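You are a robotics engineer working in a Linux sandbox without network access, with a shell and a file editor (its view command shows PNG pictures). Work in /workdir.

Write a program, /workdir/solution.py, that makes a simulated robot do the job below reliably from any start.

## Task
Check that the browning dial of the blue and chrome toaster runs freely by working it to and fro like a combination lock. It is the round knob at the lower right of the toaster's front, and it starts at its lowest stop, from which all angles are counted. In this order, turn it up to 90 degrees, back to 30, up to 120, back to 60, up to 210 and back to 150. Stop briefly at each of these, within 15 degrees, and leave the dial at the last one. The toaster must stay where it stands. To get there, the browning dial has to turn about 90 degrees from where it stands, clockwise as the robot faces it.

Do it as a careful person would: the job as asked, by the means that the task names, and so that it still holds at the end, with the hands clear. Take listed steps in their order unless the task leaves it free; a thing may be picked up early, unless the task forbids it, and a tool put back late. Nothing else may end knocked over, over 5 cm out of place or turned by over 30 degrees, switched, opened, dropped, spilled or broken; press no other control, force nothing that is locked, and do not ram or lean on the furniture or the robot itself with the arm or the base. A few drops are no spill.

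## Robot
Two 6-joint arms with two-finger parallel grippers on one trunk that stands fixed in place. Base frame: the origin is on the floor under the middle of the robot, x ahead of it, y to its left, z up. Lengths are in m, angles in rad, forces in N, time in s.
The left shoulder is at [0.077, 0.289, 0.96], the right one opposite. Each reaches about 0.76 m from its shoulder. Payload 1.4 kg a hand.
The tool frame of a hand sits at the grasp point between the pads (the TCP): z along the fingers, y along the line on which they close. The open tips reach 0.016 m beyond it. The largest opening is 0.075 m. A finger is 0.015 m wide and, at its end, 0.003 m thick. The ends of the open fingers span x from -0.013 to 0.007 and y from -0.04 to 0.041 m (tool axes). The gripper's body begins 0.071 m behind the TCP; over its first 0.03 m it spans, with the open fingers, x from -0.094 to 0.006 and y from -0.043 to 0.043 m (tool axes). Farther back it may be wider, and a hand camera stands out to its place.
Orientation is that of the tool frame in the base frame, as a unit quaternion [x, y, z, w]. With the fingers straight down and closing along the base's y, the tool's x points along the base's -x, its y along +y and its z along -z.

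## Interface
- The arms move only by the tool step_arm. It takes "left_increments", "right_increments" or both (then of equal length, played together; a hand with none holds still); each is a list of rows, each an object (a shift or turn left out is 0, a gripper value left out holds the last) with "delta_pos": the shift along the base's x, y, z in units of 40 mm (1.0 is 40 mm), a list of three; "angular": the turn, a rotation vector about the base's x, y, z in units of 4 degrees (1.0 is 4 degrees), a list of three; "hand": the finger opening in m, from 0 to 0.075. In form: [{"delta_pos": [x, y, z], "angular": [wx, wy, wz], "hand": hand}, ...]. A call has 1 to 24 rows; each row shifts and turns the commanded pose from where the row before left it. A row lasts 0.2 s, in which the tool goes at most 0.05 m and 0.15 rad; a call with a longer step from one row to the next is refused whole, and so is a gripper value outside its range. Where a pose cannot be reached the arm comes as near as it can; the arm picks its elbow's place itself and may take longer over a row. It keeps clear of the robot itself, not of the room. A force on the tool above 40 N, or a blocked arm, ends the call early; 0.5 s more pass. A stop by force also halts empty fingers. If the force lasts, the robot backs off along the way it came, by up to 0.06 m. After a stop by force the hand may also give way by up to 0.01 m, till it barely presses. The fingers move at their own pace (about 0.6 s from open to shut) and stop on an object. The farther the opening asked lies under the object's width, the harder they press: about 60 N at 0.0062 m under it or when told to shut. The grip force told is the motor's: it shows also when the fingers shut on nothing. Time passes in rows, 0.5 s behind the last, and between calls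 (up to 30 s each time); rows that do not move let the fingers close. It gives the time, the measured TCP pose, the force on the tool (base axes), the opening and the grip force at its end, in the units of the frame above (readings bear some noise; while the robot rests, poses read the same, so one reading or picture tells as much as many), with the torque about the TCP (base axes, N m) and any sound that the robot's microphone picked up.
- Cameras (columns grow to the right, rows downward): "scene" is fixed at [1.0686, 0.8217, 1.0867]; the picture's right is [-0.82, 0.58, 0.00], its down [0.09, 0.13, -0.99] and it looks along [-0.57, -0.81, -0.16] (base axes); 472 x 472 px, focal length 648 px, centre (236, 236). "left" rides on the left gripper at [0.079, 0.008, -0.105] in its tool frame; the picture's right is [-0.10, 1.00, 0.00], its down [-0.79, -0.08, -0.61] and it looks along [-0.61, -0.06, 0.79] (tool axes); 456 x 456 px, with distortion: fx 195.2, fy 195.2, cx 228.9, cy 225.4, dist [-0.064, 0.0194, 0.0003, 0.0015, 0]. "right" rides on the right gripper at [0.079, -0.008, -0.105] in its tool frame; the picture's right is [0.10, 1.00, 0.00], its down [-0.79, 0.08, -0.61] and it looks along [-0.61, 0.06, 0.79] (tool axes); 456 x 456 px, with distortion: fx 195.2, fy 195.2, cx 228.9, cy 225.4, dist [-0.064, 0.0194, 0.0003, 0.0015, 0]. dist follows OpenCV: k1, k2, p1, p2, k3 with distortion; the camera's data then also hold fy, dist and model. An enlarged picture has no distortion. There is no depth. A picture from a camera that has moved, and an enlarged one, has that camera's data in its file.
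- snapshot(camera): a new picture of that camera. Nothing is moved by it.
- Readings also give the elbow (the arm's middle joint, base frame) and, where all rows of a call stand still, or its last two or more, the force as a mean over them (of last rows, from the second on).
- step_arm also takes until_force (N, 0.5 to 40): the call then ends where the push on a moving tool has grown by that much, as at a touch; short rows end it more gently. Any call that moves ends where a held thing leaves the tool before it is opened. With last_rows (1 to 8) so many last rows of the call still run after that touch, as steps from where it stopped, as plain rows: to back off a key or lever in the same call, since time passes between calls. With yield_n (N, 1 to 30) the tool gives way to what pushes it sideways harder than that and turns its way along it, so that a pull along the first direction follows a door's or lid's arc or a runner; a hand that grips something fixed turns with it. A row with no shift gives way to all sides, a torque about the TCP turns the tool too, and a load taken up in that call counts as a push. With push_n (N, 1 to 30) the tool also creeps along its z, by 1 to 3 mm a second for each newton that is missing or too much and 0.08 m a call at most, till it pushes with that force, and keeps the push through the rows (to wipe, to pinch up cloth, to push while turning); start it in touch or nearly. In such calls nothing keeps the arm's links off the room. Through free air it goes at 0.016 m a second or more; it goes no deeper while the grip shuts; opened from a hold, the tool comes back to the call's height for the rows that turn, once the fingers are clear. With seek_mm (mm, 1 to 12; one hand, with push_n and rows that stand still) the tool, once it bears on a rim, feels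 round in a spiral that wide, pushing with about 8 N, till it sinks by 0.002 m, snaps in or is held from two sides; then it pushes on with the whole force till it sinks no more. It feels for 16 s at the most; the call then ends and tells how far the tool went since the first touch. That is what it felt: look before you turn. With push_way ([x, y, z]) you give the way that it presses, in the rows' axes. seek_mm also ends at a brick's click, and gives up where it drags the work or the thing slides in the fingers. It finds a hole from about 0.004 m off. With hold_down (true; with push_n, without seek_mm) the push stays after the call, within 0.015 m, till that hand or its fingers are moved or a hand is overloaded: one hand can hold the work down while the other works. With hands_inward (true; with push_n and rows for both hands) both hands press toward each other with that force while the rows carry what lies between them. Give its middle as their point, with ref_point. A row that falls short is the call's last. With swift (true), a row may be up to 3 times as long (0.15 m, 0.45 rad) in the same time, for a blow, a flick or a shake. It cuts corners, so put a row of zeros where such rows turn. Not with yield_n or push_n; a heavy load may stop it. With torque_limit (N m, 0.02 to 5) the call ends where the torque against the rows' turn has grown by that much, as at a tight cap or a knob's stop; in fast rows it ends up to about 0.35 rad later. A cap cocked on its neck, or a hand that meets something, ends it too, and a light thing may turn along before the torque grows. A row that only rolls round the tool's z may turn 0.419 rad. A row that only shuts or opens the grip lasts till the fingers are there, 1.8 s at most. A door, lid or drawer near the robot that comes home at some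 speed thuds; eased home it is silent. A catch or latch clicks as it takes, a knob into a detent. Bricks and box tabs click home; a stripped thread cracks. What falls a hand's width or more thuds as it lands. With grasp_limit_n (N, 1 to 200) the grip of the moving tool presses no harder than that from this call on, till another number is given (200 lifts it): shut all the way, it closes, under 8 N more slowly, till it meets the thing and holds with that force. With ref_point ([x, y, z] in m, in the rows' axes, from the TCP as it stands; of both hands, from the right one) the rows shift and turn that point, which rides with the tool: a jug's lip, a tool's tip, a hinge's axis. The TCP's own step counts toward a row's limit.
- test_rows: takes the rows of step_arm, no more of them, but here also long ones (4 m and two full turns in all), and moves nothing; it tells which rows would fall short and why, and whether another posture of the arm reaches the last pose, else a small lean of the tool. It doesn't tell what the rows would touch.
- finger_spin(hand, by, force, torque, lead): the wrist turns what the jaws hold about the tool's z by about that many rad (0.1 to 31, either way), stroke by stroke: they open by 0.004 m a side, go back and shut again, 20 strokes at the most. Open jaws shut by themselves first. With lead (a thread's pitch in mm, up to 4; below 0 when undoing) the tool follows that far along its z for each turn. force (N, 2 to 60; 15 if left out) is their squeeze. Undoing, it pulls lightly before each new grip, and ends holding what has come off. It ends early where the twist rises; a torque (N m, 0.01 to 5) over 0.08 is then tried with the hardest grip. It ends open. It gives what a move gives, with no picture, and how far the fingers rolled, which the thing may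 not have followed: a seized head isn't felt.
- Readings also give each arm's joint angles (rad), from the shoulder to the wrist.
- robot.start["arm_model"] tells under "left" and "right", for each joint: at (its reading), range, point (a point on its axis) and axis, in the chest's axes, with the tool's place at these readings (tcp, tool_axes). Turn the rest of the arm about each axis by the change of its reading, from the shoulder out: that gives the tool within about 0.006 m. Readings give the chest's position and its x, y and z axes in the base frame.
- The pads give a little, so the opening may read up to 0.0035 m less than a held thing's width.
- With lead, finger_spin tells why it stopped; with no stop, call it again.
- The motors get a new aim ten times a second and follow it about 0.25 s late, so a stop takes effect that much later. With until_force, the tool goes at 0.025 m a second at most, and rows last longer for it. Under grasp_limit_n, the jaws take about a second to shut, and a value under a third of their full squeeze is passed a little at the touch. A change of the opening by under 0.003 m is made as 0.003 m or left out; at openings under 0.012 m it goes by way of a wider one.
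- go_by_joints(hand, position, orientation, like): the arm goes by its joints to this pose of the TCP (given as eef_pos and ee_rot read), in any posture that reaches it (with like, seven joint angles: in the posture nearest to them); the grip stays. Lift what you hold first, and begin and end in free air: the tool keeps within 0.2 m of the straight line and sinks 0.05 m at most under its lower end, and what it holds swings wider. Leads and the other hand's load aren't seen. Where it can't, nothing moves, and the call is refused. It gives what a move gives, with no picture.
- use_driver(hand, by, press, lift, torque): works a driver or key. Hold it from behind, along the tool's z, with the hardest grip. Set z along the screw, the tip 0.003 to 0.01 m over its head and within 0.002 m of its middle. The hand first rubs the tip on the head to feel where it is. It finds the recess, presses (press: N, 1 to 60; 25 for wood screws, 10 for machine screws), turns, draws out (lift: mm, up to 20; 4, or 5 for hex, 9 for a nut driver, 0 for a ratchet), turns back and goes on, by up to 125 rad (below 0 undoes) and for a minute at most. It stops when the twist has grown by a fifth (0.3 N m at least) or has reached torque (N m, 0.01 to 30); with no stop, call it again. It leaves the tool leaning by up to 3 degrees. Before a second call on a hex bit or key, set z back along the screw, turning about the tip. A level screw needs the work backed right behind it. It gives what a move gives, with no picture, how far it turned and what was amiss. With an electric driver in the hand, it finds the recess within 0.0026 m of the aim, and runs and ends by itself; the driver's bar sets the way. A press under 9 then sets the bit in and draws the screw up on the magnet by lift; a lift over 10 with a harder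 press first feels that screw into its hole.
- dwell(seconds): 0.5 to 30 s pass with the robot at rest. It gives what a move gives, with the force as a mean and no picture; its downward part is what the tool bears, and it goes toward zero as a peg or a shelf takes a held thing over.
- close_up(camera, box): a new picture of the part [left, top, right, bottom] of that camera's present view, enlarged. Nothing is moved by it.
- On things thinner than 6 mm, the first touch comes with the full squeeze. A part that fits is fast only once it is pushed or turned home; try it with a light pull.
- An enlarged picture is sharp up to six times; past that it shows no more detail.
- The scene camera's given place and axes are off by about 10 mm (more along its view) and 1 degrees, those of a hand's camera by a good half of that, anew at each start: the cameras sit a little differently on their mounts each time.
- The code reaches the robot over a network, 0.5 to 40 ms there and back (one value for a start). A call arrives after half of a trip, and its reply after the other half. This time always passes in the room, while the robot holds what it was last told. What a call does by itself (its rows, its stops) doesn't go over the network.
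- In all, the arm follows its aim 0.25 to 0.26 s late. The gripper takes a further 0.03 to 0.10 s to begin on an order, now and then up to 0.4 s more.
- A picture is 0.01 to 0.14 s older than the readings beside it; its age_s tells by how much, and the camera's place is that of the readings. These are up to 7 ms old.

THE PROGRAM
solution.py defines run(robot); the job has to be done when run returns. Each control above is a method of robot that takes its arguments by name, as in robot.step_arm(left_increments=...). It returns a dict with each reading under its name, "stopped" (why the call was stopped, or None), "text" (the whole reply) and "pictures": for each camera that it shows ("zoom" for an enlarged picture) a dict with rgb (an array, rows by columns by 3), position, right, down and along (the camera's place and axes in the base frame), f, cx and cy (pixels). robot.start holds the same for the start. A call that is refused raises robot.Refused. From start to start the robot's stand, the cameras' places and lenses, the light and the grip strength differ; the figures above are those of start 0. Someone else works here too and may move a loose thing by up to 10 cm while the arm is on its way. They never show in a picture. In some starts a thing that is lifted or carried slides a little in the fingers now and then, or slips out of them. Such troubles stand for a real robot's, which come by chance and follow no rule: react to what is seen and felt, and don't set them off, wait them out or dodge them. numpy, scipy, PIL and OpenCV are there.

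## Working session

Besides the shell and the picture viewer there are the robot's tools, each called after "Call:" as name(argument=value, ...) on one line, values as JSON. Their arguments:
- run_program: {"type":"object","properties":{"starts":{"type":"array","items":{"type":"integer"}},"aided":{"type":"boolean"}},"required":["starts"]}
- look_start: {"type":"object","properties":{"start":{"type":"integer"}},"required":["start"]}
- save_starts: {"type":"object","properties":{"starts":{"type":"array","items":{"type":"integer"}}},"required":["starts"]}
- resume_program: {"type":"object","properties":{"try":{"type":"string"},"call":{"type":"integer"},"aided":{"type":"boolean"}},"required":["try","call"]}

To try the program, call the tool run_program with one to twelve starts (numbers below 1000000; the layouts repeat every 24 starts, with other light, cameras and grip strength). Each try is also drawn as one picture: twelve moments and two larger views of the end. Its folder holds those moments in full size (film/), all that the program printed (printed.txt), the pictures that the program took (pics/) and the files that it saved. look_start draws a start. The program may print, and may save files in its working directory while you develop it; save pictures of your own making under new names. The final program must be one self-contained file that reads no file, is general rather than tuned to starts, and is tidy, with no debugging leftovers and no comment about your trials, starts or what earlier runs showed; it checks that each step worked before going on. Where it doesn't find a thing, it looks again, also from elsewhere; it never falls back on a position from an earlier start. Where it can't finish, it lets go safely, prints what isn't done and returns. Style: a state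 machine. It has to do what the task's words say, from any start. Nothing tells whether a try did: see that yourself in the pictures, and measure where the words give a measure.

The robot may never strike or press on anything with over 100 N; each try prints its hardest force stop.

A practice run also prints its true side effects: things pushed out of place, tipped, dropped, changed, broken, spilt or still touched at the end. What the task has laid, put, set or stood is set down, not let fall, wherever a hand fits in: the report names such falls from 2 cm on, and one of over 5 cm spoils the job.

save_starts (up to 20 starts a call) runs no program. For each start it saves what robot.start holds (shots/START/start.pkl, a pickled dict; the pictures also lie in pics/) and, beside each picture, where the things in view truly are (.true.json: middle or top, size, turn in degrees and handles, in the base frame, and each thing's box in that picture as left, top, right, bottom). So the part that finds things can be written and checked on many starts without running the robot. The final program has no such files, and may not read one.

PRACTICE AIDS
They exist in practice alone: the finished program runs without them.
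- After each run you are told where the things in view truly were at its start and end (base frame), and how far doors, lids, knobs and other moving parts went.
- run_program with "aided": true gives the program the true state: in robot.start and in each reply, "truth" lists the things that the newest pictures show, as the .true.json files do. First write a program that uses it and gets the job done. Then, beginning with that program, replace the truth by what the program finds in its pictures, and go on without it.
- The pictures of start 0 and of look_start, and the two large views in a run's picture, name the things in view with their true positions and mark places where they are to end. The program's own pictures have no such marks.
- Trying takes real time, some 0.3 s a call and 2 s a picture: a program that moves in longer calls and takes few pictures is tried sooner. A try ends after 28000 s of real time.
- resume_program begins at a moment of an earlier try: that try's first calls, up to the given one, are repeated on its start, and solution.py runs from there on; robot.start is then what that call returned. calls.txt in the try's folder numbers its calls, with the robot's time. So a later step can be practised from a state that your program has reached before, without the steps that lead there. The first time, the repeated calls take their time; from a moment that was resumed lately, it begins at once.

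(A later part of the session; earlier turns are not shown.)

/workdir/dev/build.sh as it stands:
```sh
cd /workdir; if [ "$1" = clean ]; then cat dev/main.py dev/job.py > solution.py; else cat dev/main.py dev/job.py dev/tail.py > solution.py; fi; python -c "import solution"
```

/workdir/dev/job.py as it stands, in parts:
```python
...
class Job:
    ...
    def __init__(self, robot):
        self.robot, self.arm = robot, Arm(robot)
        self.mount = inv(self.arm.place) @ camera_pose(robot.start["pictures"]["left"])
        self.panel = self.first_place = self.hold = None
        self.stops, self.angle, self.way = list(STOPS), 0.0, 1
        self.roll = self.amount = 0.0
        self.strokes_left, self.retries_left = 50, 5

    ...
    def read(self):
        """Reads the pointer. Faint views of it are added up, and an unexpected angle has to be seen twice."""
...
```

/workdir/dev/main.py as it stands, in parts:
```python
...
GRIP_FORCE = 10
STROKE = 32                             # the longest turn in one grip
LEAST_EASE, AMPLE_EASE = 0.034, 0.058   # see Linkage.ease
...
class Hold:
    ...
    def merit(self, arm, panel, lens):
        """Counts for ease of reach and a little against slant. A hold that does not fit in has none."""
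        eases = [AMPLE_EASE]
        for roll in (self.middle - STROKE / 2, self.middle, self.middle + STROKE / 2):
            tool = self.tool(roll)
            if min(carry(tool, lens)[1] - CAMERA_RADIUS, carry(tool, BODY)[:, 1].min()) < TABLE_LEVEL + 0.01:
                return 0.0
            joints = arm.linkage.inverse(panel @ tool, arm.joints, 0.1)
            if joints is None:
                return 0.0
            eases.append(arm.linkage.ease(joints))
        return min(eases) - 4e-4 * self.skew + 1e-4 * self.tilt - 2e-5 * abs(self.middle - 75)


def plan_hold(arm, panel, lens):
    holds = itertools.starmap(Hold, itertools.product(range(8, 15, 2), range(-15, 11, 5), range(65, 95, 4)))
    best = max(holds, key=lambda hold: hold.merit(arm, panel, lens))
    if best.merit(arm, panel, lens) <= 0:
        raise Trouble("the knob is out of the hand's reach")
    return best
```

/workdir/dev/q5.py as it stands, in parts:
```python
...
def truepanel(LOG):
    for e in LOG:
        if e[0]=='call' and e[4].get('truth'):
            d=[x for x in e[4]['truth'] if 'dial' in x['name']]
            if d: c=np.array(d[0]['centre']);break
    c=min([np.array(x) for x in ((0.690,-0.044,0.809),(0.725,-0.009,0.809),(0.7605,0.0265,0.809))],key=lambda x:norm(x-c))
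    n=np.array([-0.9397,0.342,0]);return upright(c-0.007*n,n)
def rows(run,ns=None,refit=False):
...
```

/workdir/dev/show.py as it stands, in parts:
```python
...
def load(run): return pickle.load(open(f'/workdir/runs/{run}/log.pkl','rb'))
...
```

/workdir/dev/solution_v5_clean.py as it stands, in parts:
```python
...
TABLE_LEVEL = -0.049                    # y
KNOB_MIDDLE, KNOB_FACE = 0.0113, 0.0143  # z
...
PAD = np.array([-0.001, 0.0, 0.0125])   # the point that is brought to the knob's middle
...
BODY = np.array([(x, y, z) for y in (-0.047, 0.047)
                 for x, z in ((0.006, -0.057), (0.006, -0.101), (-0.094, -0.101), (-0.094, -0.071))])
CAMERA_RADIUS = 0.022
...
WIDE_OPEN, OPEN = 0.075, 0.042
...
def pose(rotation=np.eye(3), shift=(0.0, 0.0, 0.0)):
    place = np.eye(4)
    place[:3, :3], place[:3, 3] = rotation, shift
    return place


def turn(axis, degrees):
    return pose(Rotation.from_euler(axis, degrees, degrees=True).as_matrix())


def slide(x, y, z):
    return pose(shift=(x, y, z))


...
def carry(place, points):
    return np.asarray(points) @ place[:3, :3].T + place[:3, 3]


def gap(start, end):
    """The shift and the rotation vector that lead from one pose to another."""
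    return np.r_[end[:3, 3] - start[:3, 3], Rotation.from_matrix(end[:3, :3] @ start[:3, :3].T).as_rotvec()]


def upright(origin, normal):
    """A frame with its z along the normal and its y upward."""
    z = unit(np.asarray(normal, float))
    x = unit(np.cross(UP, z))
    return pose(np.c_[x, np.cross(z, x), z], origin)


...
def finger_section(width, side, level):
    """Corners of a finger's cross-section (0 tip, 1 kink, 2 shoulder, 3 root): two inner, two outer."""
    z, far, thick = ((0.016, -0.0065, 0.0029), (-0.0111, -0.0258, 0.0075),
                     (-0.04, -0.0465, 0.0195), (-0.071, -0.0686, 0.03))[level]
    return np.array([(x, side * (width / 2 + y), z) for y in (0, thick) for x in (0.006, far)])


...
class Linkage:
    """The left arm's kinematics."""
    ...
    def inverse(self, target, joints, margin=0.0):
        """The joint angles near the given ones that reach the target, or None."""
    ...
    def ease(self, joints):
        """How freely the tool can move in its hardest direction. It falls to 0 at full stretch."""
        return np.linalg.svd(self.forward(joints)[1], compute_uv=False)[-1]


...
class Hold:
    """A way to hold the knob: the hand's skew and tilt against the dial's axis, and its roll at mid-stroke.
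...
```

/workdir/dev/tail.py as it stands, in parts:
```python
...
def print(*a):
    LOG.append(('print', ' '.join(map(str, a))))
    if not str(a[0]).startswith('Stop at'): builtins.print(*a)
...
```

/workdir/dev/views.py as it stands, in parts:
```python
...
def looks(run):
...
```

Call:
run_program(starts=[111], aided=true)

```text
start 111: the program ran to its end; ended at 240 s after 104 calls; force stops 0; side effects: none; picture: runs/017_start111/film.png
truly, at the start (base frame, m): browning dial middle [0.76, 0.026, 0.809], turned to 0.0 degrees (shut 0.0, open 250.0)
truly, at the end (base frame, m): browning dial middle [0.76, 0.026, 0.809], turned to -0.0 degrees (shut 0.0, open 250.0); cancel button middle [0.793, 0.093, 0.789], slid to -0.0 (shut 0.0, open 0.002); reheat button middle [0.793, 0.093, 0.813], slid to -0.0 (shut 0.0, open 0.002); frozen button middle [0.793, 0.093, 0.837], slid to -0.0 (shut 0.0, open 0.002); toaster lever middle [0.883, 0.022, 0.865], slid to -0.0 (shut 0.0, open 0.06); toaster middle [0.905, 0.014, 0.841], turned -110.0 degrees; pepper shaker cap middle [1.014, 0.262, 0.864], turned -135.0 degrees; coffee grinder middle [1.097, 0.141, 0.824], turned -135.0 degrees; toaster cord middle [0.888, -0.313, 0.767]; vinegar cruet cap middle [1.059, 0.221, 0.864], turned -135.0 degrees; grinder cord middle [0.919, -0.282, 0.669]; grinder lid middle [1.097, 0.141, 0.91], turned -135.0 degrees; cruet stand middle [1.058, 0.263, 0.828], turned -135.0 degrees; peanut butter dollop middle [0.7, 0.439, 0.769]; topped cracker middle [0.7, 0.44, 0.762], turned -123.0 degrees; pine cone middle [1.052, 0.262, 0.943], turned -115.0 degrees
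truly, parts that move: browning dial turns from 0 (shut) to 250 (open) degrees: 0 at the start, 0 to 0 on the way, -0 at the end; frozen button slides from 0 (shut) to 2 (open) mm: -0 at the start, -0 to -0 on the way, -0 at the end; reheat button slides from 0 (shut) to 2 (open) mm: -0 at the start, -0 to -0 on the way, -0 at the end; cancel button slides from 0 (shut) to 2 (open) mm: -0 at the start, -0 to -0 on the way, -0 at the end; toaster lever slides from 0 (shut) to 60 (open) mm: -0 at the start, -0 to -0 on the way, -0 at the end; grind button slides from 0 (shut) to 2 (open) mm: -0 at the start, -0 to -0 on the way, -0 at the end
75. ] [-6.8  1.8  3. ]
3 [ 79.   56.5 -27.5] 0.94 pad [-0.8 14.1 58.2] panel [793.7  29.4 775.2] [-6.6  2.6  2. ]
4 [ 80.4  53.7 -26. ] 0.95 pad [-0.9 13.2 54.2] panel [794.1  29.1 775.5] [-6.5  2.3  1.9]
5 [ 81.9  50.6 -24.5] 0.95 pad [-0.6 12.1 50.3] panel [794.6  28.8 775.9] [-5.8  2.2  2. ]
6 [ 83.2  48.3 -23.4] 0.96 pad [-0.6 10.8 47.9] panel [795.3  28.4 776.1] [-5.   2.6  2.6]
7 [ 84.3  45.7 -21.9] 0.96 pad [-1.5 11.5 45.1] panel [795.9  28.1 776.4] [-6.9  2.9  2.7]
8 [ 86.6  41.2 -19.7] 0.96 pad [-1.4  9.2 42.2] panel [797.7  27.  776.4] [-5.7  2.3  2.3]
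9 [ 88.3  37.6 -17.6] 0.96 pad [-1.6  9.4 40.3] panel [799.1  26.1 776.6] [-1.8  0.9  1.7]
10 [ 90.5  33.2 -15.4] 0.96 pad [-2.   8.5 39.6] panel [801.9  24.8 776.3] [ 4.5 -2.2  0.1]
11 [ 92.9  29.5 -13.1] 0.94 pad [-3.2 -0.6 44.3] panel [806.8  22.3 774.7] [ 6.  -3.4 -1.1]
12 [ 96.9  24.5 -10.4] 0.91 pad [ -6.1 -18.4  58.4] panel [818.1  16.3 770.6] [ 8.8 -4.9 -6.2]
13 [98.4 20.2 -8.5] 0.90 pad [-8.4 -5.9 68.3] panel [829.5  10.1 766.2] [ 3.8 -2.7 -3.8]
14 [97.1 22.7 -9.5] 0.90 pad [-8.8 -5.2 69. ] panel [828.9   9.4 765.7] [-5.9  3.3  1.2]
15 [99.1 18.5 -7.1] 0.91 pad [-8.7 -5.9 68.4] panel [829.4   9.3 766.2] [ 3.  -1.2 -0.8]
16 [99.1 16.7 -7. ] 0.47 pad [-6.2  9.1 65.8] panel [829.4   9.3 766.2] [-2.1  0.7  2.8]
17 [99.2 16.6 -7. ] 0.48 pad [-7.   9.1 65.7] panel [829.4   9.3 766.2] [-3.   0.4  3.4]
18 [101.6  15.7  -6.8] 0.92 pad [ -3.6 -20.1  49.5] panel [812.2  19.2 772.8] [ 2.  -1.7 -2.6]
19 [101.5  15.9  -6.9] 0.91 pad [ -3.8 -20.   49.8] panel [812.5  19.  772.7] [ 2.2 -0.2 -2.9]
20 [100.   16.5  -5.7] 0.61 pad [  8.9 -18.3  14.4] panel [781.5  36.5 784. ] [-8.   0.3  4.1]
21 [100.   16.3  -5.6] 0.95 pad [  8.9 -19.1  12.8] panel [780.   37.5 785. ] [-6.9  1.1  2.6]
22 [100.1  16.2  -5.5] 0.95 pad [  8.8 -19.1  12.9] panel [780.1  37.6 785.1] [-5.  -0.1  3.3]
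23 [101.9  14.   -7.2] 0.94 pad [  2.9 -16.9  19.1] panel [788.4  32.5 782.4] [-1.   0.3 -1.7]
24 [100.1  16.5  -7.2] 0.94 pad [  1.8 -12.4  24.7] panel [793.1  29.8 779.9] [-2.1  0.6  1. ]
25 [99.5 16.4 -7.2] 0.95 pad [ 1.9 -4.2 20.5] panel [790.6  31.1 780.8] [-3.2  1.1  2.7]
26 [99.7 16.1 -7.1] 0.97 pad [ 2.3 -6.  15.4] panel [786.1  33.4 782.5] [-3.   1.   2.7]
27 [99.8 16.  -7.1] 0.97 pad [ 1.9 -6.  15.3] panel [786.   33.4 782.6] [-1.8  0.4  2.4]
28 [100.   16.   -6.9] 0.97 pad [ 1.9 -9.9 13.5] panel [784.   34.1 783.3] [-1.6  0.6  2.1]
29 [100.1  15.9  -6.9] 0.97 pad [ 1.7 -9.9 13.3] panel [783.8  34.1 783.4] [-2.7  0.6  2.6]
```

```bash
cd /workdir; cp dev/solution_v5_clean.py solution.py; cat > dev/q9.py <<'E'
import sys;sys.path.insert(0,'/workdir/dev')
from q5 import *
def pt(L,q,k):
    R=Rotation.from_rotvec(L.axes*(q-L.home)[:,None]).as_matrix();P=np.eye(4)
    for i in range(k): P=P@pose(R[i],L.points[i]-R[i]@L.points[i])
    return carry(P,L.points[k])
for run in sys.argv[1:]:
    LOG,start=load(run);L=Linkage(start);print(run)
    for n,q,qt,g in list(rows(run))[:7]:
        if qt is None: continue
        print(n,'q',np.degrees(q),'dq',np.degrees(q-qt),'wrist',(pt(L,q,3)-pt(L,qt,3))*1000,'tcp',g[:3]*1000,'rot',np.degrees(g[3:]))
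E
python dev/q9.py 016_start111 016_start103 009_start11; python - <<'E'
import sys;sys.path.insert(0,'/workdir/dev')
from q5 import *
LOG,start=pickle.load(open('/workdir/runs/017_start111/exp.pkl','rb'));L=Linkage(start)
n=np.array([-0.9397,0.342,0]);TP=upright(np.array((0.7605,0.0265,0.809))-0.007*n,n)
for i,(q,H,T,s) in enumerate(LOG):
    qt=L.inverse(TP@H,np.radians(q)+[0,-.2,.4,-.2,0,0])
    if s>.7: print(i,q[1:4],'true',np.degrees(qt)[1:4],'dq',(q-np.degrees(qt))[1:4],'rot',np.degrees(gap(TP@H,T)[3:]))
E
```

```text
016_start111
7 q [19.4 38.5 74.1 21.8 93.8  2.5] dq [ -1.1   6.2 -10.0   9.9  -1.0   0.7] wrist [27.7 -1.2 -0.5] tcp [  8.2   6.3 -17.4] rot [1.0 6.2 0.8]
10 q [ 25.3  53.2 100.4 -47.3  92.5 -70.4] dq [-1.0  5.1 -9.1  9.6  0.3  1.0] wrist [28.8 -6.9 -7.1] tcp [ 23.8   1.3 -29.8] rot [1.6 5.4 1.6]
12 q [ 21.3  75.0  68.8 -38.5  80.4 -78.1] dq [ -1.0   6.1 -13.4  13.2  -0.2   1.1] wrist [31.8 -3.8 -3.7] tcp [ 27.1   2.6 -29.0] rot [1.3 6.1 1.1]
14 q [ 21.1  83.6  53.1 -31.5  79.9 -77.9] dq [ -1.2   8.4 -18.1  15.5  -0.5   1.1] wrist [34.6 -3.1 -4.2] tcp [ 29.5   1.8 -29.3] rot [1.1 6.0 0.8]
17 q [ 20.1  90.8  38.2 -26.9  76.4 -63.0] dq [ -0.9  12.6 -26.9  20.5  -0.1   1.1] wrist [39.8 -6.2 -4.2] tcp [ 35.1  -0.6 -30.0] rot [1.2 6.4 1.1]
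19 q [ 20.1  94.1  31.5 -23.1  76.4 -63.0] dq [ -0.9  15.6 -33.4  23.9  -0.2   1.1] wrist [44.7 -8.1 -4.2] tcp [ 39.6  -2.3 -31.0] rot [1.2 6.4 1.1]
22 q [ 20.1  93.9  31.4 -22.9  76.9 -62.9] dq [ -0.9  15.7 -33.6  24.0  -0.0   1.1] wrist [44.7 -8.5 -4.0] tcp [ 39.6  -2.2 -30.6] rot [1.3 6.4 1.1]
016_start103
7 q [20.3 36.9 75.4 19.0 95.8  4.3] dq [ 0.5  2.6 -3.7  3.5  1.7  2.5] wrist [ 8.6 -7.1 -2.2] tcp [ 2.0 -3.0 -8.7] rot [-0.0  2.2  2.4]
10 q [ 25.7  54.7 101.1 -54.9  90.9 -75.6] dq [ 0.3  2.7 -4.5  4.0  2.1  2.8] wrist [11.6 -7.9 -4.9] tcp [ 10.9  -2.3 -15.0] rot [-1.3  2.8  2.2]
12 q [ 20.9  71.1  74.5 -42.3  75.9 -81.7] dq [ 0.4  3.2 -6.7  5.9  1.8  2.6] wrist [13.8 -8.5 -2.3] tcp [ 12.5  -3.8 -14.2] rot [-0.9  3.6  1.8]
14 q [ 21.1  78.2  62.2 -36.4  75.5 -82.1] dq [ 0.5  3.8 -8.0  6.4  1.5  2.7] wrist [13.3 -9.5 -2.3] tcp [ 11.7  -6.3 -13.9] rot [-1.0  3.5  1.5]
17 q [ 20.1  84.0  52.2 -36.7  72.4 -67.1] dq [ 0.4  4.6 -9.9  7.4  1.5  2.7] wrist [14.2 -8.8 -2.2] tcp [ 13.3  -5.3 -13.3] rot [-1.1  3.6  1.5]
19 q [ 20.1  89.9  39.1 -29.8  72.2 -66.9] dq [  0.5   6.5 -13.9   9.8   1.7   2.7] wrist [ 15.1 -10.0  -1.0] tcp [ 14.1  -6.3 -13.3] rot [-1.0  3.9  1.7]
24 q [ 22.2  77.5  60.0 -29.0  79.8 -95.6] dq [ 0.8  3.7 -8.3  6.5  2.4  2.7] wrist [ 12.5 -11.8  -0.6] tcp [ 10.7  -7.4 -11.4] rot [-0.7  3.2  2.2]
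009_start11
7 q [27.4 22.8 89.6 15.2 98.6  6.1] dq [ 0.4 -2.6  3.0 -3.8 -1.2  1.3] wrist [-11.2   3.1   3.4] tcp [-2.9 -6.8 12.4] rot [-3.2 -2.5 -0.5]
10 q [ 36.4  51.6  99.7 -52.5 112.3 -64.2] dq [ 0.9 -1.6  2.6 -4.0  0.2  1.5] wrist [-9.7 -0.4  3.0] tcp [-8.1 -5.4 13.2] rot [-3.3 -2.2 -0.5]
12 q [ 34.8  65.5  81.4 -48.6 110.2 -64.4] dq [ 0.2 -2.4  3.8 -4.2 -0.9  1.3] wrist [-7.9  3.7  5.5] tcp [-6.1 -1.4 14.4] rot [-3.0 -1.9 -0.8]
14 q [ 33.4  72.1  72.0 -45.4 108.5 -64.6] dq [ 0.1 -2.7  4.6 -4.6 -0.8  1.3] wrist [-8.1  3.9  5.5] tcp [-6.0 -1.1 14.5] rot [-2.9 -2.0 -0.8]
17 q [ 31.4  71.8  68.5 -40.3 103.3 -50.2] dq [ 0.2 -2.7  4.9 -5.4 -0.8  1.2] wrist [-8.6  3.4  4.0] tcp [-5.7 -1.8 15.3] rot [-2.8 -2.3 -0.7]
19 q [ 31.2  75.3  60.6 -36.6 103.6 -50.2] dq [ 0.1 -3.0  5.6 -6.0 -0.8  1.1] wrist [-8.4  3.6  3.5] tcp [-5.4 -1.3 14.7] rot [-2.9 -2.4 -0.7]
24 q [ 34.2  76.6  68.5 -48.9 112.4 -80.3] dq [ 0.5 -2.5  4.7 -5.6 -0.6  1.2] wrist [-9.4  1.5  4.0] tcp [-7.8 -3.5 15.7] rot [-3.2 -2.6 -0.9]
0 [ 75.8  63.2 -30.9] true [ 68.4  78.0 -43.8] dq [  7.4 -14.8  12.9] rot [1.8 4.9 1.6]
1 [ 76.6  61.2 -29.7] true [ 69.0  76.5 -42.9] dq [  7.6 -15.3  13.2] rot [1.7 4.9 1.7]
2 [ 78.0  58.4 -28.4] true [ 70.1  74.4 -41.9] dq [  7.8 -16.1  13.5] rot [1.7 4.9 1.5]
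3 [ 79.0  56.5 -27.5] true [ 70.9  73.1 -41.4] dq [  8.1 -16.6  13.9] rot [1.6 5.0 1.3]
4 [ 80.4  53.7 -26.0] true [ 71.9  71.1 -40.4] dq [  8.5 -17.5  14.4] rot [1.7 5.0 1.3]
5 [ 81.9  50.6 -24.5] true [ 72.9  69.3 -39.5] dq [  9.0 -18.7  15.0] rot [1.7 5.0 1.3]
6 [ 83.2  48.3 -23.4] true [ 73.6  67.9 -39.1] dq [  9.6 -19.6  15.7] rot [1.7 5.1 1.2]
7 [ 84.3  45.7 -21.9] true [ 74.2  66.7 -38.4] dq [ 10.1 -20.9  16.5] rot [1.6 5.1 1.3]
8 [ 86.6  41.2 -19.7] true [ 75.2  64.9 -37.6] dq [ 11.4 -23.7  17.9] rot [1.6 5.2 1.1]
9 [ 88.3  37.6 -17.6] true [ 75.6  64.0 -37.0] dq [ 12.7 -26.4  19.4] rot [1.6 5.1 1.2]
10 [ 90.5  33.2 -15.4] true [ 75.9  63.5 -36.8] dq [ 14.6 -30.4  21.4] rot [1.7 5.2 1.2]
11 [ 92.9  29.5 -13.1] true [ 75.8  64.9 -37.1] dq [ 17.0 -35.4  23.9] rot [1.6 5.1 1.2]
12 [ 96.9  24.5 -10.4] true [ 75.0  69.8 -39.0] dq [ 21.9 -45.3  28.6] rot [1.5 4.9 1.3]
13 [98.4 20.2 -8.5] true [ 71.3  75.7 -42.0] dq [ 27.1 -55.5  33.5] rot [1.5 4.9 1.5]
14 [97.1 22.7 -9.5] true [ 70.9  76.1 -41.9] dq [ 26.2 -53.4  32.4] rot [1.5 4.8 1.5]
15 [99.1 18.5 -7.1] true [ 71.1  75.7 -41.6] dq [ 28.0 -57.2  34.5] rot [1.5 4.8 1.4]
18 [101.6  15.7  -6.8] true [ 77.6  65.1 -37.7] dq [ 23.9 -49.4  30.9] rot [1.5 5.0 1.3]
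19 [101.5  15.9  -6.9] true [ 77.5  65.3 -37.7] dq [ 24.0 -49.3  30.8] rot [1.4 5.0 1.2]
21 [100.0  16.3  -5.6] true [ 89.3  39.3 -23.7] dq [ 10.7 -23.0  18.0] rot [1.7 5.4 1.1]
22 [100.1  16.2  -5.5] true [ 89.3  39.3 -23.7] dq [ 10.8 -23.1  18.2] rot [1.6 5.4 1.3]
23 [101.9  14.0  -7.2] true [ 86.2  47.2 -30.7] dq [ 15.6 -33.3  23.5] rot [1.6 5.5 1.0]
24 [100.1  16.5  -7.2] true [ 83.1  52.1 -31.7] dq [ 17.0 -35.6  24.5] rot [1.6 5.4 1.1]
25 [99.5 16.4 -7.2] true [ 83.2  50.5 -30.8] dq [ 16.3 -34.1  23.6] rot [1.6 5.4 1.1]
26 [99.7 16.1 -7.1] true [ 85.3  46.4 -28.9] dq [ 14.4 -30.3  21.8] rot [1.6 5.4 1.1]
27 [99.8 16.0 -7.1] true [ 85.4  46.3 -28.9] dq [ 14.4 -30.3  21.7] rot [1.6 5.4 1.0]
28 [100.0  16.0  -6.9] true [ 86.7  44.1 -27.6] dq [ 13.3 -28.1  20.7] rot [1.7 5.4 1.1]
29 [100.1  15.9  -6.9] true [ 86.8  44.0 -27.6] dq [ 13.3 -28.0  20.8] rot [1.6 5.4 1.1]
```

```bash
cd /workdir; python - <<'E'
import sys;sys.path.insert(0,'/workdir/dev')
from q5 import *
LOG,start=pickle.load(open('/workdir/runs/017_start111/exp.pkl','rb'));L=Linkage(start)
print(start['chest position'],np.round(L.points,4).tolist(),np.round(L.axes,3).tolist(),np.round(L.tool[:3,3],4))
n=np.array([-0.9397,0.342,0]);TP=upright(np.array((0.7605,0.0265,0.809))-0.007*n,n)
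q,H,T,s=LOG[10];print(q,np.degrees(L.inverse(TP@H,np.radians(q)+[0,-.2,.4,-.2,0,0])),H[:3,2]*100,(TP@H)[:3,3]*1000)
q0=np.radians([21,80,55,-35,85,-80])
print('rows pitch, cols yaw: true elbow angle / ease*1000')
for pitch in range(-4,25,4):
    out=[]
    for yaw in range(-30,16,5):
        tool=slide(0,0,KNOB_MIDDLE)@turn('x',180)@turn('y',yaw)@turn('x',-pitch)@turn('z',90+80)@slide(*-PAD)
        q=L.inverse(TP@tool,q0)
        out.append('   --    ' if q is None else f'{np.degrees(q[2]):5.1f}/{L.ease(q)*1000:3.0f}')
    print(pitch,(TP@tool)[2,2].round(2),' '.join(out),np.degrees(q) if q is not None else '')
for sk,ti,ro in ((12,-10,62),(12,-10,77),(12,-10,93),(14,-15,65),(14,-15,81),(14,-15,97),(10,12,80),(8,0,80)):
    tool=Hold(sk,ti,80).tool(ro);q=L.inverse(TP@tool,q0);print(sk,ti,ro,tool[:3,2]*57.3,None if q is None else np.degrees(q))
E
```

```text
[0.0, 0.0, 0.96] [[0.06, 0.3, 0.9191], [0.0777, 0.2907, 0.96], [0.1174, 0.2698, 1.2202], [0.3403, 0.1527, 1.236], [0.3748, 0.1346, 1.1617], [0.3397, 0.1534, 1.1267]] [[0.0, 0.0, -1.0], [0.465, 0.885, 0.0], [0.465, 0.885, 0.0], [0.465, 0.885, 0.0], [0.885, -0.465, -0.007], [0.003, -0.01, 1.0]] [0.3 0.2 1.0]
[ 28.0  90.5  33.2 -15.4 109.6 -74.8] [ 29.4  75.9  63.5 -36.8 110.1 -75.8] [-18.9 -20.4 -96.0] [708.0  46.2 819.9]
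rows pitch, cols yaw: true elbow angle / ease*1000
-4 0.07    --        --        --        --        --      31.4/ 32  38.5/ 45  42.6/ 52  44.7/ 56  45.3/ 57 [ 21.2  93.5  45.3 -52.9  76.3 -79.0]
0 -0.0    --        --        --        --      28.2/ 26  38.1/ 44  43.6/ 54  47.1/ 60  49.0/ 64  49.6/ 65 [ 21.2  89.5  49.6 -49.1  76.2 -80.0]
4 -0.07    --        --        --        --      33.6/ 36  41.7/ 51  46.7/ 60  49.9/ 65  51.7/ 68  52.2/ 69 [ 21.2  86.2  52.2 -44.3  76.3 -81.0]
8 -0.14    --        --        --      19.5/ 10  35.9/ 40  43.3/ 54  48.1/ 62  51.2/ 68  52.9/ 71  53.5/ 72 [ 21.3  83.5  53.5 -38.7  76.4 -81.9]
12 -0.21    --        --        --      19.2/ 10  35.8/ 40  43.3/ 53  48.1/ 62  51.2/ 67  53.0/ 71  53.6/ 72 [ 21.3  81.3  53.6 -32.6  76.7 -82.9]
16 -0.28    --        --        --        --      33.5/ 36  41.6/ 50  46.6/ 59  49.9/ 65  51.8/ 68  52.4/ 69 [ 21.4  79.8  52.4 -25.8  77.0 -83.8]
20 -0.34    --        --        --        --      27.9/ 26  37.9/ 44  43.6/ 54  47.2/ 60  49.2/ 64  49.9/ 65 [ 21.5  79.0  49.9 -18.4  77.4 -84.7]
24 -0.41    --        --        --        --        --      31.2/ 32  38.5/ 45  42.6/ 52  45.0/ 56  45.8/ 58 [ 21.7  79.1  45.8 -10.2  77.8 -85.5]
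12 -10 62 [ 14.2  -5.9 -55.2] [ 21.1  83.1  53.4 -40.4  76.7 -63.7]
12 -10 77 [ 12.2  -9.4 -55.2] [ 22.1  82.4  53.5 -36.3  79.8 -78.7]
12 -10 93 [  9.1 -12.4 -55.2] [ 23.2  82.5  52.9 -32.9  84.0 -94.4]
14 -15 65 [ 18.9  -6.5 -53.7] [ 19.6  83.3  52.8 -39.2  70.4 -68.1]
14 -15 81 [ 16.4 -11.4 -53.7] [ 20.7  81.7  53.6 -33.2  74.1 -84.5]
14 -15 97 [ 12.6 -15.5 -53.7] [  21.9   81.0   53.3  -28.3   79.2 -100.1]
10 12 80 [ -9.8 -11.8 -55.2] [ 28.7  89.6  35.6 -22.7 108.4 -76.0]
8 0 80 [  1.4  -7.9 -56.7] [ 25.5  85.5  49.1 -36.7  94.1 -79.3]
```

```bash
cd /workdir; python dev/show.py 016_start103 | grep -v "dial 0\|read miss\|engage miss\|stroke hand" | sed 's/sag \[[^]]*\] \[[^]]*\]//; s/sup \[[^]]*\]//' | awk '!($2=="engage" && $0~/ 1[2-9]\.[0-9]\] roll/)' | cut -c1-130 | sed -n '6,75p'
```

```text
7 approach  pad [-31.0 134.9 160.8] roll 0.0  panel [767.0  27.6 794.2] true 0.0 [760.0  26.0 809.0]
8 approach hand 0.042 F[-0.1  0.1 -2.1] w42.1 0.1
9     approach miss [-1.1 -0.2 -3.1]  F[-6.2  3.4  4.3] w42.1
10 approach  pad [  3.3  61.9 120.9] roll 77.0 [-4.4 10.1] panel [776.4  25.4 788.4] true 0.0 [760.0  26.0 809.0]
11     approach miss [0.6 1.2 1.3]  F[-6.5  1.5  4.2] w42.1
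12 approach  pad [-3.3 17.6 53.7] roll 81.0 [-14.8  13.0] panel [779.2  22.1 791.0] true 0.0 [760.0  26.0 809.0]
12 >>> hold 14 -15 81 0.0411 []
14 read  pad [-2.0 -0.1 31.4] roll 81.0 [-15.0  13.9] panel [779.2  19.1 792.5] true 0.0 [760.0  26.0 809.0]
19 engage  pad [-0.6  0.0  0.5] roll 66.6 [-15.3  13.4] panel [781.5  18.4 794.6] true 0.0 [760.0  26.0 809.0]
20 grip hand 0.0 F[-5.2  1.2  2.3] w23.9 12.1
21     stroke miss [-0.8 -1.3  0.6]  F[-2.8  2.0 -1.0] w23.9
24 read  pad [-2.3  1.3 27.3] roll 95.4 [-15.9  14.7] panel [778.3  18.3 795.4] true 28.1 [761.0  26.0 809.0]
29 engage  pad [0.1 0.1 1.3] roll 66.3 [-15.0  13.5] panel [781.5  18.0 794.5] true 28.1 [761.0  26.0 809.0]
30 grip hand 0.0 F[-4.7  1.8  2.5] w23.9 11.7
31     stroke miss [-0.5 -1.1  1.0]  F[-5.1  1.9 -1.2] w23.9
34 read  pad [-2.0 -1.9 27.0] roll 95.7 [-15.8  14.7] panel [778.5  17.7 795.2] true 54.1 [761.0  25.0 809.0]
39 engage  pad [ 1.2 -0.5  0.8] roll 72.3 [-14.8  13.8] panel [781.3  18.2 794.8] true 54.1 [761.0  25.0 809.0]
40 grip hand 0.0 F[-7.2  2.3  2.5] w24.2 6.8
41     stroke miss [-0.6 -0.4  1.8]  F[11.7 -4.5 -0.4] w24.2
44 read  pad [-1.9 -2.0 27.5] roll 89.7 [-15.5  14.3] panel [779.4  17.3 795.1] true 69.2 [761.0  25.0 809.0]
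49 engage  pad [-0.3  0.2  0.6] roll 70.9 [-15.2  13.8] panel [782.1  17.0 794.6] true 69.2 [761.0  25.0 809.0]
50 grip hand 0.0 F[-4.0  0.6  2.8] w23.9 11.9
51     stroke miss [-0.8 -1.2  1.3]  F[ 2.6 -0.9 -3.4] w23.9
54 read  pad [-2.9  2.0 26.9] roll 91.1 [-15.4  14.2] panel [779.5  16.5 795.0] true 87.6 [761.0  24.0 809.0]
55 >>> Stop at 90 degrees: the dial reads 88. []
60 engage  pad [1.0 0.2 0.6] roll 95.4 [-15.3  13.6] panel [780.7  18.6 794.6] true 87.6 [761.0  24.0 809.0]
61 grip hand 0.0 F[-12.6   4.5   4.5] w23.9 11.7
62     stroke miss [ 0.5 -1.4  0.5]  F[-0.1  0.7  2.9] w23.9
65 read  pad [ 0.1 -1.6 31.6] roll 66.6 [-14.0  14.0] panel [782.1  18.5 794.6] true 60.1 [761.0  24.0 809.0]
70 engage  pad [-1.4  0.3  0.2] roll 96.9 [-15.3  13.9] panel [779.3  15.4 795.4] true 60.1 [761.0  24.0 809.0]
71 grip hand 0.0 F[-0.4  0.3  2.2] w23.9 11.8
72     stroke miss [0.7 1.5 0.4]  F[-0.7 -0.6  1.6] w23.7
75 read  pad [ 1.8 -0.3 31.6] roll 65.1 [-14.0  14.2] panel [780.7  15.8 795.0] true 28.9 [761.0  24.0 809.0]
76 >>> Stop at 30 degrees: the dial reads 30. []
81 engage  pad [ 1.2 -1.6  1.2] roll 66.0 [-15.3  13.9] panel [782.3  16.9 794.8] true 28.9 [761.0  24.0 809.0]
82 grip hand 0.0 F[-1.8  0.1  0.5] w23.9 11.5
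83     stroke miss [-0.8 -1.1  0.9]  F[ 0.2  0.5 -1.1] w23.9
86 read  pad [-4.0 -1.7 27.6] roll 96.0 [-15.8  14.6] panel [779.3  16.5 795.4] true 56.2 [762.0  24.0 809.0]
91 engage  pad [ 0.6 -0.6  0.5] roll 65.3 [-15.1  13.7] panel [783.0  15.8 795.3] true 56.2 [762.0  24.0 809.0]
92 grip hand 0.0 F[-7.3  2.0  3.5] w23.9 11.9
93     stroke miss [-0.7 -2.0  1.2]  F[ 3.0 -1.7 -4.1] w23.9
96 read  pad [-2.5 -0.5 25.6] roll 96.7 [-15.7  14.4] panel [779.3  16.0 795.5] true 88.3 [762.0  23.0 809.0]
101 engage  pad [-1.0 -1.1  0.2] roll 65.1 [-15.9  13.6] panel [782.7  16.8 795.3] true 88.3 [762.0  23.0 809.0]
102 grip hand 0.0 F[-1.1  0.4  0.6] w24.2 6.8
103     stroke miss [ 0.3 -1.2  0.9]  F[ 0.1  0.3 -2.5] w24.2
106 read  pad [-3.7 -0.4 26.6] roll 96.9 [-15.5  14.7] panel [779.9  15.3 795.7] true 118.0 [762.0  23.0 809.0]
111 engage  pad [ 1.2 -1.7  1.0] roll 78.4 [-14.9  13.9] panel [782.8  15.7 794.7] true 118.0 [762.0  23.0 809.0]
112 grip hand 0.0 F[-7.0  3.2  2.9] w23.9 11.8
113     stroke miss [0.7 0.4 1.7]  F[ 4.3 -1.9 -4.8] w23.9
116 read  pad [-2.8 -1.1 28.2] roll 83.6 [-15.1  14.3] panel [780.8  14.4 794.5] true 122.7 [763.0  22.0 809.0]
117 >>> Stop at 120 degrees: the dial reads 120. []
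122 engage  pad [0.3 0.2 0.5] roll 96.1 [-15.2  14.0] panel [781.0  13.7 795.3] true 122.7 [763.0  22.0 809.0]
123 grip hand 0.0 F[-1.4  0.6  1.0] w23.9 11.8
124     stroke miss [0.6 1.0 0.3]  F[-1.9  0.9  0.5] w23.9
127 read  pad [ 0.5  0.6 30.2] roll 65.9 [-14.0  14.1] panel [781.4  12.8 794.5] true 96.0 [763.0  22.0 809.0]
132 engage  pad [ 0.6 -0.6  1.6] roll 90.1 [-15.1  13.8] panel [781.7  15.2 794.6] true 96.0 [763.0  22.0 809.0]
133 grip hand 0.0 F[-7.3  3.0  2.9] w23.9 11.3
134     stroke miss [ 0.2 -0.0  0.3]  F[-2.2  0.1  2.4] w23.9
137 read  pad [ 0.4  0.7 30.5] roll 71.9 [-14.5  14.1] panel [781.6  14.3 794.1] true 79.3 [763.0  22.0 809.0]
142 engage  pad [ 0.6 -1.6  0.9] roll 91.1 [-15.5  13.9] panel [781.4  13.3 794.9] true 79.3 [763.0  22.0 809.0]
143 grip hand 0.0 F[-4.3  2.1  2.2] w23.9 12.7
144     stroke miss [ 0.7  2.3 -0.1]  F[ 3.9 -1.5  2.0] w23.9
147 read  pad [ 1.2  0.4 30.3] roll 70.9 [-14.2  14.3] panel [781.2  13.1 794.2] true 60.5 [763.0  22.0 809.0]
148 >>> Stop at 60 degrees: the dial reads 58. []
153 engage  pad [ 0.4 -1.8  1.1] roll 65.8 [-15.3  14.1] panel [784.0  14.8 794.7] true 60.5 [763.0  22.0 809.0]
154 grip hand 0.0 F[-4.0  1.4  2.8] w23.9 11.7
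155     stroke miss [ 0.9 -1.4 -0.0]  F[-14.7   6.3   2.6] w23.9
158 read  pad [-4.1 -0.6 26.9] roll 96.2 [-15.7  14.5] panel [780.3  14.2 795.2] true 88.6 [763.0  22.0 809.0]
163 engage  pad [-0.4 -0.9  0.2] roll 65.8 [-15.7  13.7] panel [783.7  14.9 795.3] true 88.6 [763.0  22.0 809.0]
164 grip hand 0.0 F[-6.5  2.4  3.2] w24.2 7.1
```

```bash
cd /workdir; python - <<'E'
import sys;sys.path.insert(0,'/workdir/dev')
from q5 import *
class A: pass
for run,n in (('016_start103',12),('016_start106',12)):
    LOG,start=load(run);a=A();a.linkage=L=Linkage(start);l=looks(run)[n];s=l['s'];a.joints=np.array(l['read']['left_joint angles'])[L.driven]
    lens=s['mount'][:3,3];print(run)
    TP=truepanel(LOG)
    for sk,ti in itertools.product((6,8,10,14),(-15,-10,-5)):
        out=[]
        for mid in (69,77,85,93):
            h=Hold(sk,ti,mid);rs=(mid-16,mid,mid+16)
            cl=min(min(carry(h.tool(r),lens)[1]-CAMERA_RADIUS,carry(h.tool(r),BODY)[:,1].min()) for r in rs)-TABLE_LEVEL
            q=[L.inverse(s['panel']@h.tool(r),a.joints) for r in rs]
            out.append(f'cl{cl*1000:3.0f} q3 '+'/'.join('--' if x is None else f'{np.degrees(x[2]):.0f}' for x in q)+(f' q6 {np.degrees(q[2][5]):.0f}' if q[2] is not None else ''))
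        tip=min(carry(h.tool(80),finger_section(OPEN,sd,0))[:,2].min() for sd in (-1,1))
        print(sk,ti,f'tip {tip*1000:.1f}',' | '.join(out))
E
```

```text
016_start103
6 -15 tip 3.7 cl-21 q3 37/39/41 q6 -84 | cl -6 q3 38/40/41 q6 -92 | cl -1 q3 39/41/41 q6 -100 | cl -9 q3 40/41/41 q6 -108
6 -10 tip 4.2 cl-15 q3 39/40/40 q6 -83 | cl -2 q3 40/40/39 q6 -91 | cl -3 q3 40/40/39 q6 -99 | cl-12 q3 40/39/38 q6 -107
6 -5 tip 4.7 cl -9 q3 40/39/37 q6 -83 | cl  3 q3 39/38/36 q6 -90 | cl -5 q3 39/37/35 q6 -98 | cl-15 q3 38/36/33 q6 -106
8 -15 tip 2.9 cl-17 q3 38/40/41 q6 -84 | cl -2 q3 39/41/41 q6 -92 | cl  2 q3 40/41/41 q6 -100 | cl -6 q3 41/41/41 q6 -108
8 -10 tip 3.4 cl-12 q3 40/41/40 q6 -84 | cl  2 q3 41/41/40 q6 -91 | cl  0 q3 41/40/39 q6 -99 | cl -9 q3 41/40/39 q6 -107
8 -5 tip 3.9 cl -6 q3 40/39/38 q6 -83 | cl  7 q3 40/39/37 q6 -90 | cl -1 q3 39/38/35 q6 -98 | cl-12 q3 39/37/34 q6 -106
10 -15 tip 2.2 cl-14 q3 39/41/42 q6 -85 | cl  1 q3 40/42/42 q6 -93 | cl  5 q3 41/42/41 q6 -101 | cl -3 q3 42/42/41 q6 -108
10 -10 tip 2.6 cl -8 q3 41/41/41 q6 -84 | cl  6 q3 41/41/40 q6 -92 | cl  3 q3 41/41/39 q6 -99 | cl -6 q3 41/40/39 q6 -107
10 -5 tip 3.1 cl -2 q3 41/40/38 q6 -83 | cl 10 q3 40/39/37 q6 -90 | cl  2 q3 40/38/35 q6 -98 | cl -9 q3 39/37/34 q6 -106
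14 -15 tip 0.6 cl -6 q3 39/41/41 q6 -86 | cl  9 q3 41/41/41 q6 -94 | cl 11 q3 41/41/40 q6 -101 | cl  4 q3 41/41/39 q6 -109
14 -10 tip 1.0 cl -1 q3 41/41/40 q6 -84 | cl 13 q3 41/41/39 q6 -92 | cl 10 q3 41/40/38 q6 -99 | cl  0 q3 41/39/37 q6 -107
14 -5 tip 1.5 cl  4 q3 40/39/37 q6 -83 | cl 17 q3 40/38/36 q6 -90 | cl  8 q3 39/37/34 q6 -98 | cl -3 q3 38/36/32 q6 -105
016_start106
6 -15 tip 3.7 cl-23 q3 45/47/48 q6 -89 | cl -8 q3 47/48/49 q6 -97 | cl -1 q3 47/48/49 q6 -105 | cl -9 q3 48/49/49 q6 -113
6 -10 tip 4.2 cl-17 q3 47/48/48 q6 -89 | cl -3 q3 48/48/47 q6 -97 | cl -3 q3 48/48/47 q6 -104 | cl-12 q3 48/47/46 q6 -112
6 -5 tip 4.7 cl-11 q3 48/47/45 q6 -88 | cl  1 q3 47/46/44 q6 -96 | cl -5 q3 47/45/43 q6 -104 | cl-15 q3 46/44/42 q6 -112
8 -15 tip 2.9 cl-19 q3 47/48/49 q6 -90 | cl -4 q3 48/49/49 q6 -98 | cl  2 q3 48/49/49 q6 -106 | cl -6 q3 49/49/49 q6 -113
8 -10 tip 3.4 cl-14 q3 48/49/48 q6 -89 | cl  0 q3 49/49/48 q6 -97 | cl  0 q3 49/48/47 q6 -105 | cl -9 q3 49/48/47 q6 -112
8 -5 tip 3.9 cl -8 q3 49/48/46 q6 -88 | cl  5 q3 48/47/45 q6 -96 | cl -1 q3 48/46/44 q6 -104 | cl-12 q3 47/45/43 q6 -111
10 -15 tip 2.2 cl-16 q3 48/49/50 q6 -90 | cl -0 q3 49/50/50 q6 -98 | cl  5 q3 49/50/49 q6 -106 | cl -3 q3 50/50/49 q6 -114
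10 -10 tip 2.6 cl-10 q3 49/49/49 q6 -89 | cl  4 q3 49/49/48 q6 -97 | cl  3 q3 49/49/48 q6 -105 | cl -6 q3 49/48/47 q6 -112
10 -5 tip 3.1 cl -5 q3 49/48/47 q6 -88 | cl  9 q3 49/47/46 q6 -96 | cl  2 q3 48/47/44 q6 -103 | cl -9 q3 47/46/43 q6 -111
14 -15 tip 0.6 cl -9 q3 48/50/50 q6 -91 | cl  7 q3 49/50/49 q6 -99 | cl 11 q3 50/50/49 q6 -106 | cl  4 q3 50/49/48 q6 -114
14 -10 tip 1.0 cl -3 q3 50/50/49 q6 -89 | cl 12 q3 50/49/48 q6 -97 | cl 10 q3 50/49/47 q6 -105 | cl  0 q3 49/48/46 q6 -112
14 -5 tip 1.5 cl  2 q3 49/48/46 q6 -88 | cl 16 q3 49/47/45 q6 -95 | cl  8 q3 48/46/44 q6 -103 | cl -3 q3 47/45/42 q6 -111
```

```bash
cd /workdir; python - <<'E'
p='dev/main.py';s=open(p).read()
s=s.replace("STROKE = 32 ","STROKE = 24 ")
s=s.replace("4e-4 * self.skew","1e-3 * self.skew")
s=s.replace("itertools.product(range(8, 15, 2), range(-15, 11, 5), range(65, 95, 4))","itertools.product((8, 10, 12), range(-10, 11, 5), range(66, 92, 2))")
open(p,'w').write(s)
p='dev/job.py';s=open(p).read()
s=s.replace("self.retries_left = 50, 5","self.retries_left = 70, 5")
open(p,'w').write(s)
E
python - <<'E'
import sys;sys.path.insert(0,'/workdir/dev')
from q5 import *
import time
class A: pass
for run in '016_start103 016_start106 016_start111 014_start4 014_start7 014_start10 014_start5 014_start3 014_start16 009_start11 009_start12 009_start14 008_start13 008_start23'.split():
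    LOG,start=load(run);a=A();a.linkage=L=Linkage(start);l=[x for x in looks(run).values() if x['state']=='approach'][1];s=l['s'];a.joints=np.array(l['read']['left_joint angles'])[L.driven]
    t=time.time()
    try: h=plan_hold(a,s['panel'],s['mount'][:3,3])
    except Trouble as e: print(run,e);continue
    print(run,h.skew,h.tilt,h.middle,round(h.merit(a,s['panel'],s['mount'][:3,3]),4),round(time.time()-t,1))
E
sh dev/build.sh
```

```text
016_start103 12 -10 74 0.0408 3.9
016_start106 10 -5 74 0.0475 3.1
016_start111 12 -10 74 0.0177 4.6
014_start4 12 -10 76 0.0381 3.8
014_start7 12 -10 74 0.0422 3.8
014_start10 10 -5 76 0.0475 2.8
014_start5 8 5 74 0.0505 2.4
014_start3 8 10 74 0.051 2.2
014_start16 8 10 74 0.051 2.9
009_start11 8 10 74 0.051 2.5
009_start12 8 10 74 0.051 2.2
009_start14 8 5 74 0.0505 2.7
008_start13 10 -5 74 0.0475 3.2
008_start23 8 10 72 0.0509 2.5
```

Call:
run_program(starts=[103,106,7], aided=true)

```text
start 103: the program ran to its end; ended at 487 s after 277 calls; force stops 0; side effects: none; picture: runs/018_start103/film.png
truly, at the start (base frame, m): browning dial middle [0.76, 0.026, 0.809], turned to 0.0 degrees (shut 0.0, open 250.0)
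truly, at the end (base frame, m): browning dial middle [0.765, 0.024, 0.809], turned to 150.6 degrees (shut 0.0, open 250.0); frozen button middle [0.797, 0.092, 0.837], slid to -0.0 (shut 0.0, open 0.002); reheat button middle [0.797, 0.092, 0.813], slid to -0.0 (shut 0.0, open 0.002); cancel button middle [0.797, 0.092, 0.789], slid to -0.0 (shut 0.0, open 0.002); toaster lever middle [0.887, 0.021, 0.865], slid to -0.0 (shut 0.0, open 0.06); toaster middle [0.91, 0.013, 0.841], turned -110.0 degrees; peanut butter dollop middle [0.7, 0.439, 0.769]; topped cracker middle [0.7, 0.44, 0.762], turned -123.0 degrees; peanut butter dollop middle [0.646, 0.477, 0.768]; topped cracker middle [0.645, 0.477, 0.762], turned -147.0 degrees; pepper shaker cap middle [1.014, 0.262, 0.864], turned -135.0 degrees
truly, parts that move: browning dial turns from 0 (shut) to 250 (open) degrees: 0 at the start, 0 to 211.3 on the way, 150.6 at the end; frozen button slides from 0 (shut) to 2 (open) mm: -0 at the start, -0 to -0 on the way, -0 at the end; reheat button slides from 0 (shut) to 2 (open) mm: -0 at the start, -0 to -0 on the way, -0 at the end; cancel button slides from 0 (shut) to 2 (open) mm: -0 at the start, -0 to -0 on the way, -0 at the end; toaster lever slides from 0 (shut) to 60 (open) mm: -0 at the start, -0 to -0 on the way, -0 at the end
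hold 12 -10 74 0.0366
Done: the dial stands at 149 degrees, and the toaster has stayed.

start 106: the program ran to its end; ended at 464 s after 291 calls; force stops 0; side effects: none; picture: runs/018_start106/film.png
truly, at the start (base frame, m): browning dial middle [0.76, 0.026, 0.809], turned to 0.0 degrees (shut 0.0, open 250.0)
truly, at the end (base frame, m): browning dial middle [0.76, 0.026, 0.809], turned to 151.4 degrees (shut 0.0, open 250.0); frozen button middle [0.793, 0.093, 0.837], slid to -0.0 (shut 0.0, open 0.002); reheat button middle [0.793, 0.093, 0.813], slid to -0.0 (shut 0.0, open 0.002); cancel button middle [0.793, 0.093, 0.789], slid to -0.0 (shut 0.0, open 0.002); toaster lever middle [0.883, 0.022, 0.865], slid to -0.0 (shut 0.0, open 0.06); toaster middle [0.905, 0.014, 0.841], turned -110.0 degrees; peanut butter dollop middle [0.7, 0.439, 0.769]; topped cracker middle [0.7, 0.44, 0.762], turned -123.0 degrees; peanut butter dollop middle [0.646, 0.477, 0.768]; topped cracker middle [0.645, 0.477, 0.762], turned -147.0 degrees
truly, parts that move: browning dial turns from 0 (shut) to 250 (open) degrees: 0 at the start, 0 to 211.8 on the way, 151.4 at the end; frozen button slides from 0 (shut) to 2 (open) mm: -0 at the start, -0 to -0 on the way, -0 at the end; reheat button slides from 0 (shut) to 2 (open) mm: -0 at the start, -0 to -0 on the way, -0 at the end; cancel button slides from 0 (shut) to 2 (open) mm: -0 at the start, -0 to -0 on the way, -0 at the end; toaster lever slides from 0 (shut) to 60 (open) mm: -0 at the start, -0 to -0 on the way, -0 at the end
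hold 10 -5 74 0.0468
Done: the dial stands at 149 degrees, and the toaster has stayed.

start 7: the program ran to its end; ended at 542 s after 311 calls; force stops 0; side effects: none; picture: runs/018_start7/film.png
truly, at the start (base frame, m): browning dial middle [0.76, 0.026, 0.809], turned to 0.0 degrees (shut 0.0, open 250.0)
truly, at the end (base frame, m): browning dial middle [0.764, 0.024, 0.809], turned to 152.5 degrees (shut 0.0, open 250.0); frozen button middle [0.796, 0.091, 0.837], slid to -0.0 (shut 0.0, open 0.002); reheat button middle [0.796, 0.091, 0.813], slid to -0.0 (shut 0.0, open 0.002); cancel button middle [0.796, 0.091, 0.789], slid to -0.0 (shut 0.0, open 0.002); toaster lever middle [0.887, 0.021, 0.865], slid to -0.0 (shut 0.0, open 0.06); toaster middle [0.909, 0.013, 0.841], turned -110.0 degrees; peanut butter dollop middle [0.7, 0.439, 0.769]; topped cracker middle [0.7, 0.44, 0.762], turned -123.0 degrees; peanut butter dollop middle [0.646, 0.477, 0.768]; topped cracker middle [0.645, 0.477, 0.762], turned -147.0 degrees
truly, parts that move: browning dial turns from 0 (shut) to 250 (open) degrees: 0 at the start, 0 to 211.8 on the way, 152.5 at the end; frozen button slides from 0 (shut) to 2 (open) mm: -0 at the start, -0 to -0 on the way, -0 at the end; reheat button slides from 0 (shut) to 2 (open) mm: -0 at the start, -0 to -0 on the way, -0 at the end; cancel button slides from 0 (shut) to 2 (open) mm: -0 at the start, -0 to -0 on the way, -0 at the end; toaster lever slides from 0 (shut) to 60 (open) mm: -0 at the start, -0 to -0 on the way, -0 at the end
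hold 12 -10 74 0.0365
Done: the dial stands at 150 degrees, and the toaster has stayed.
```

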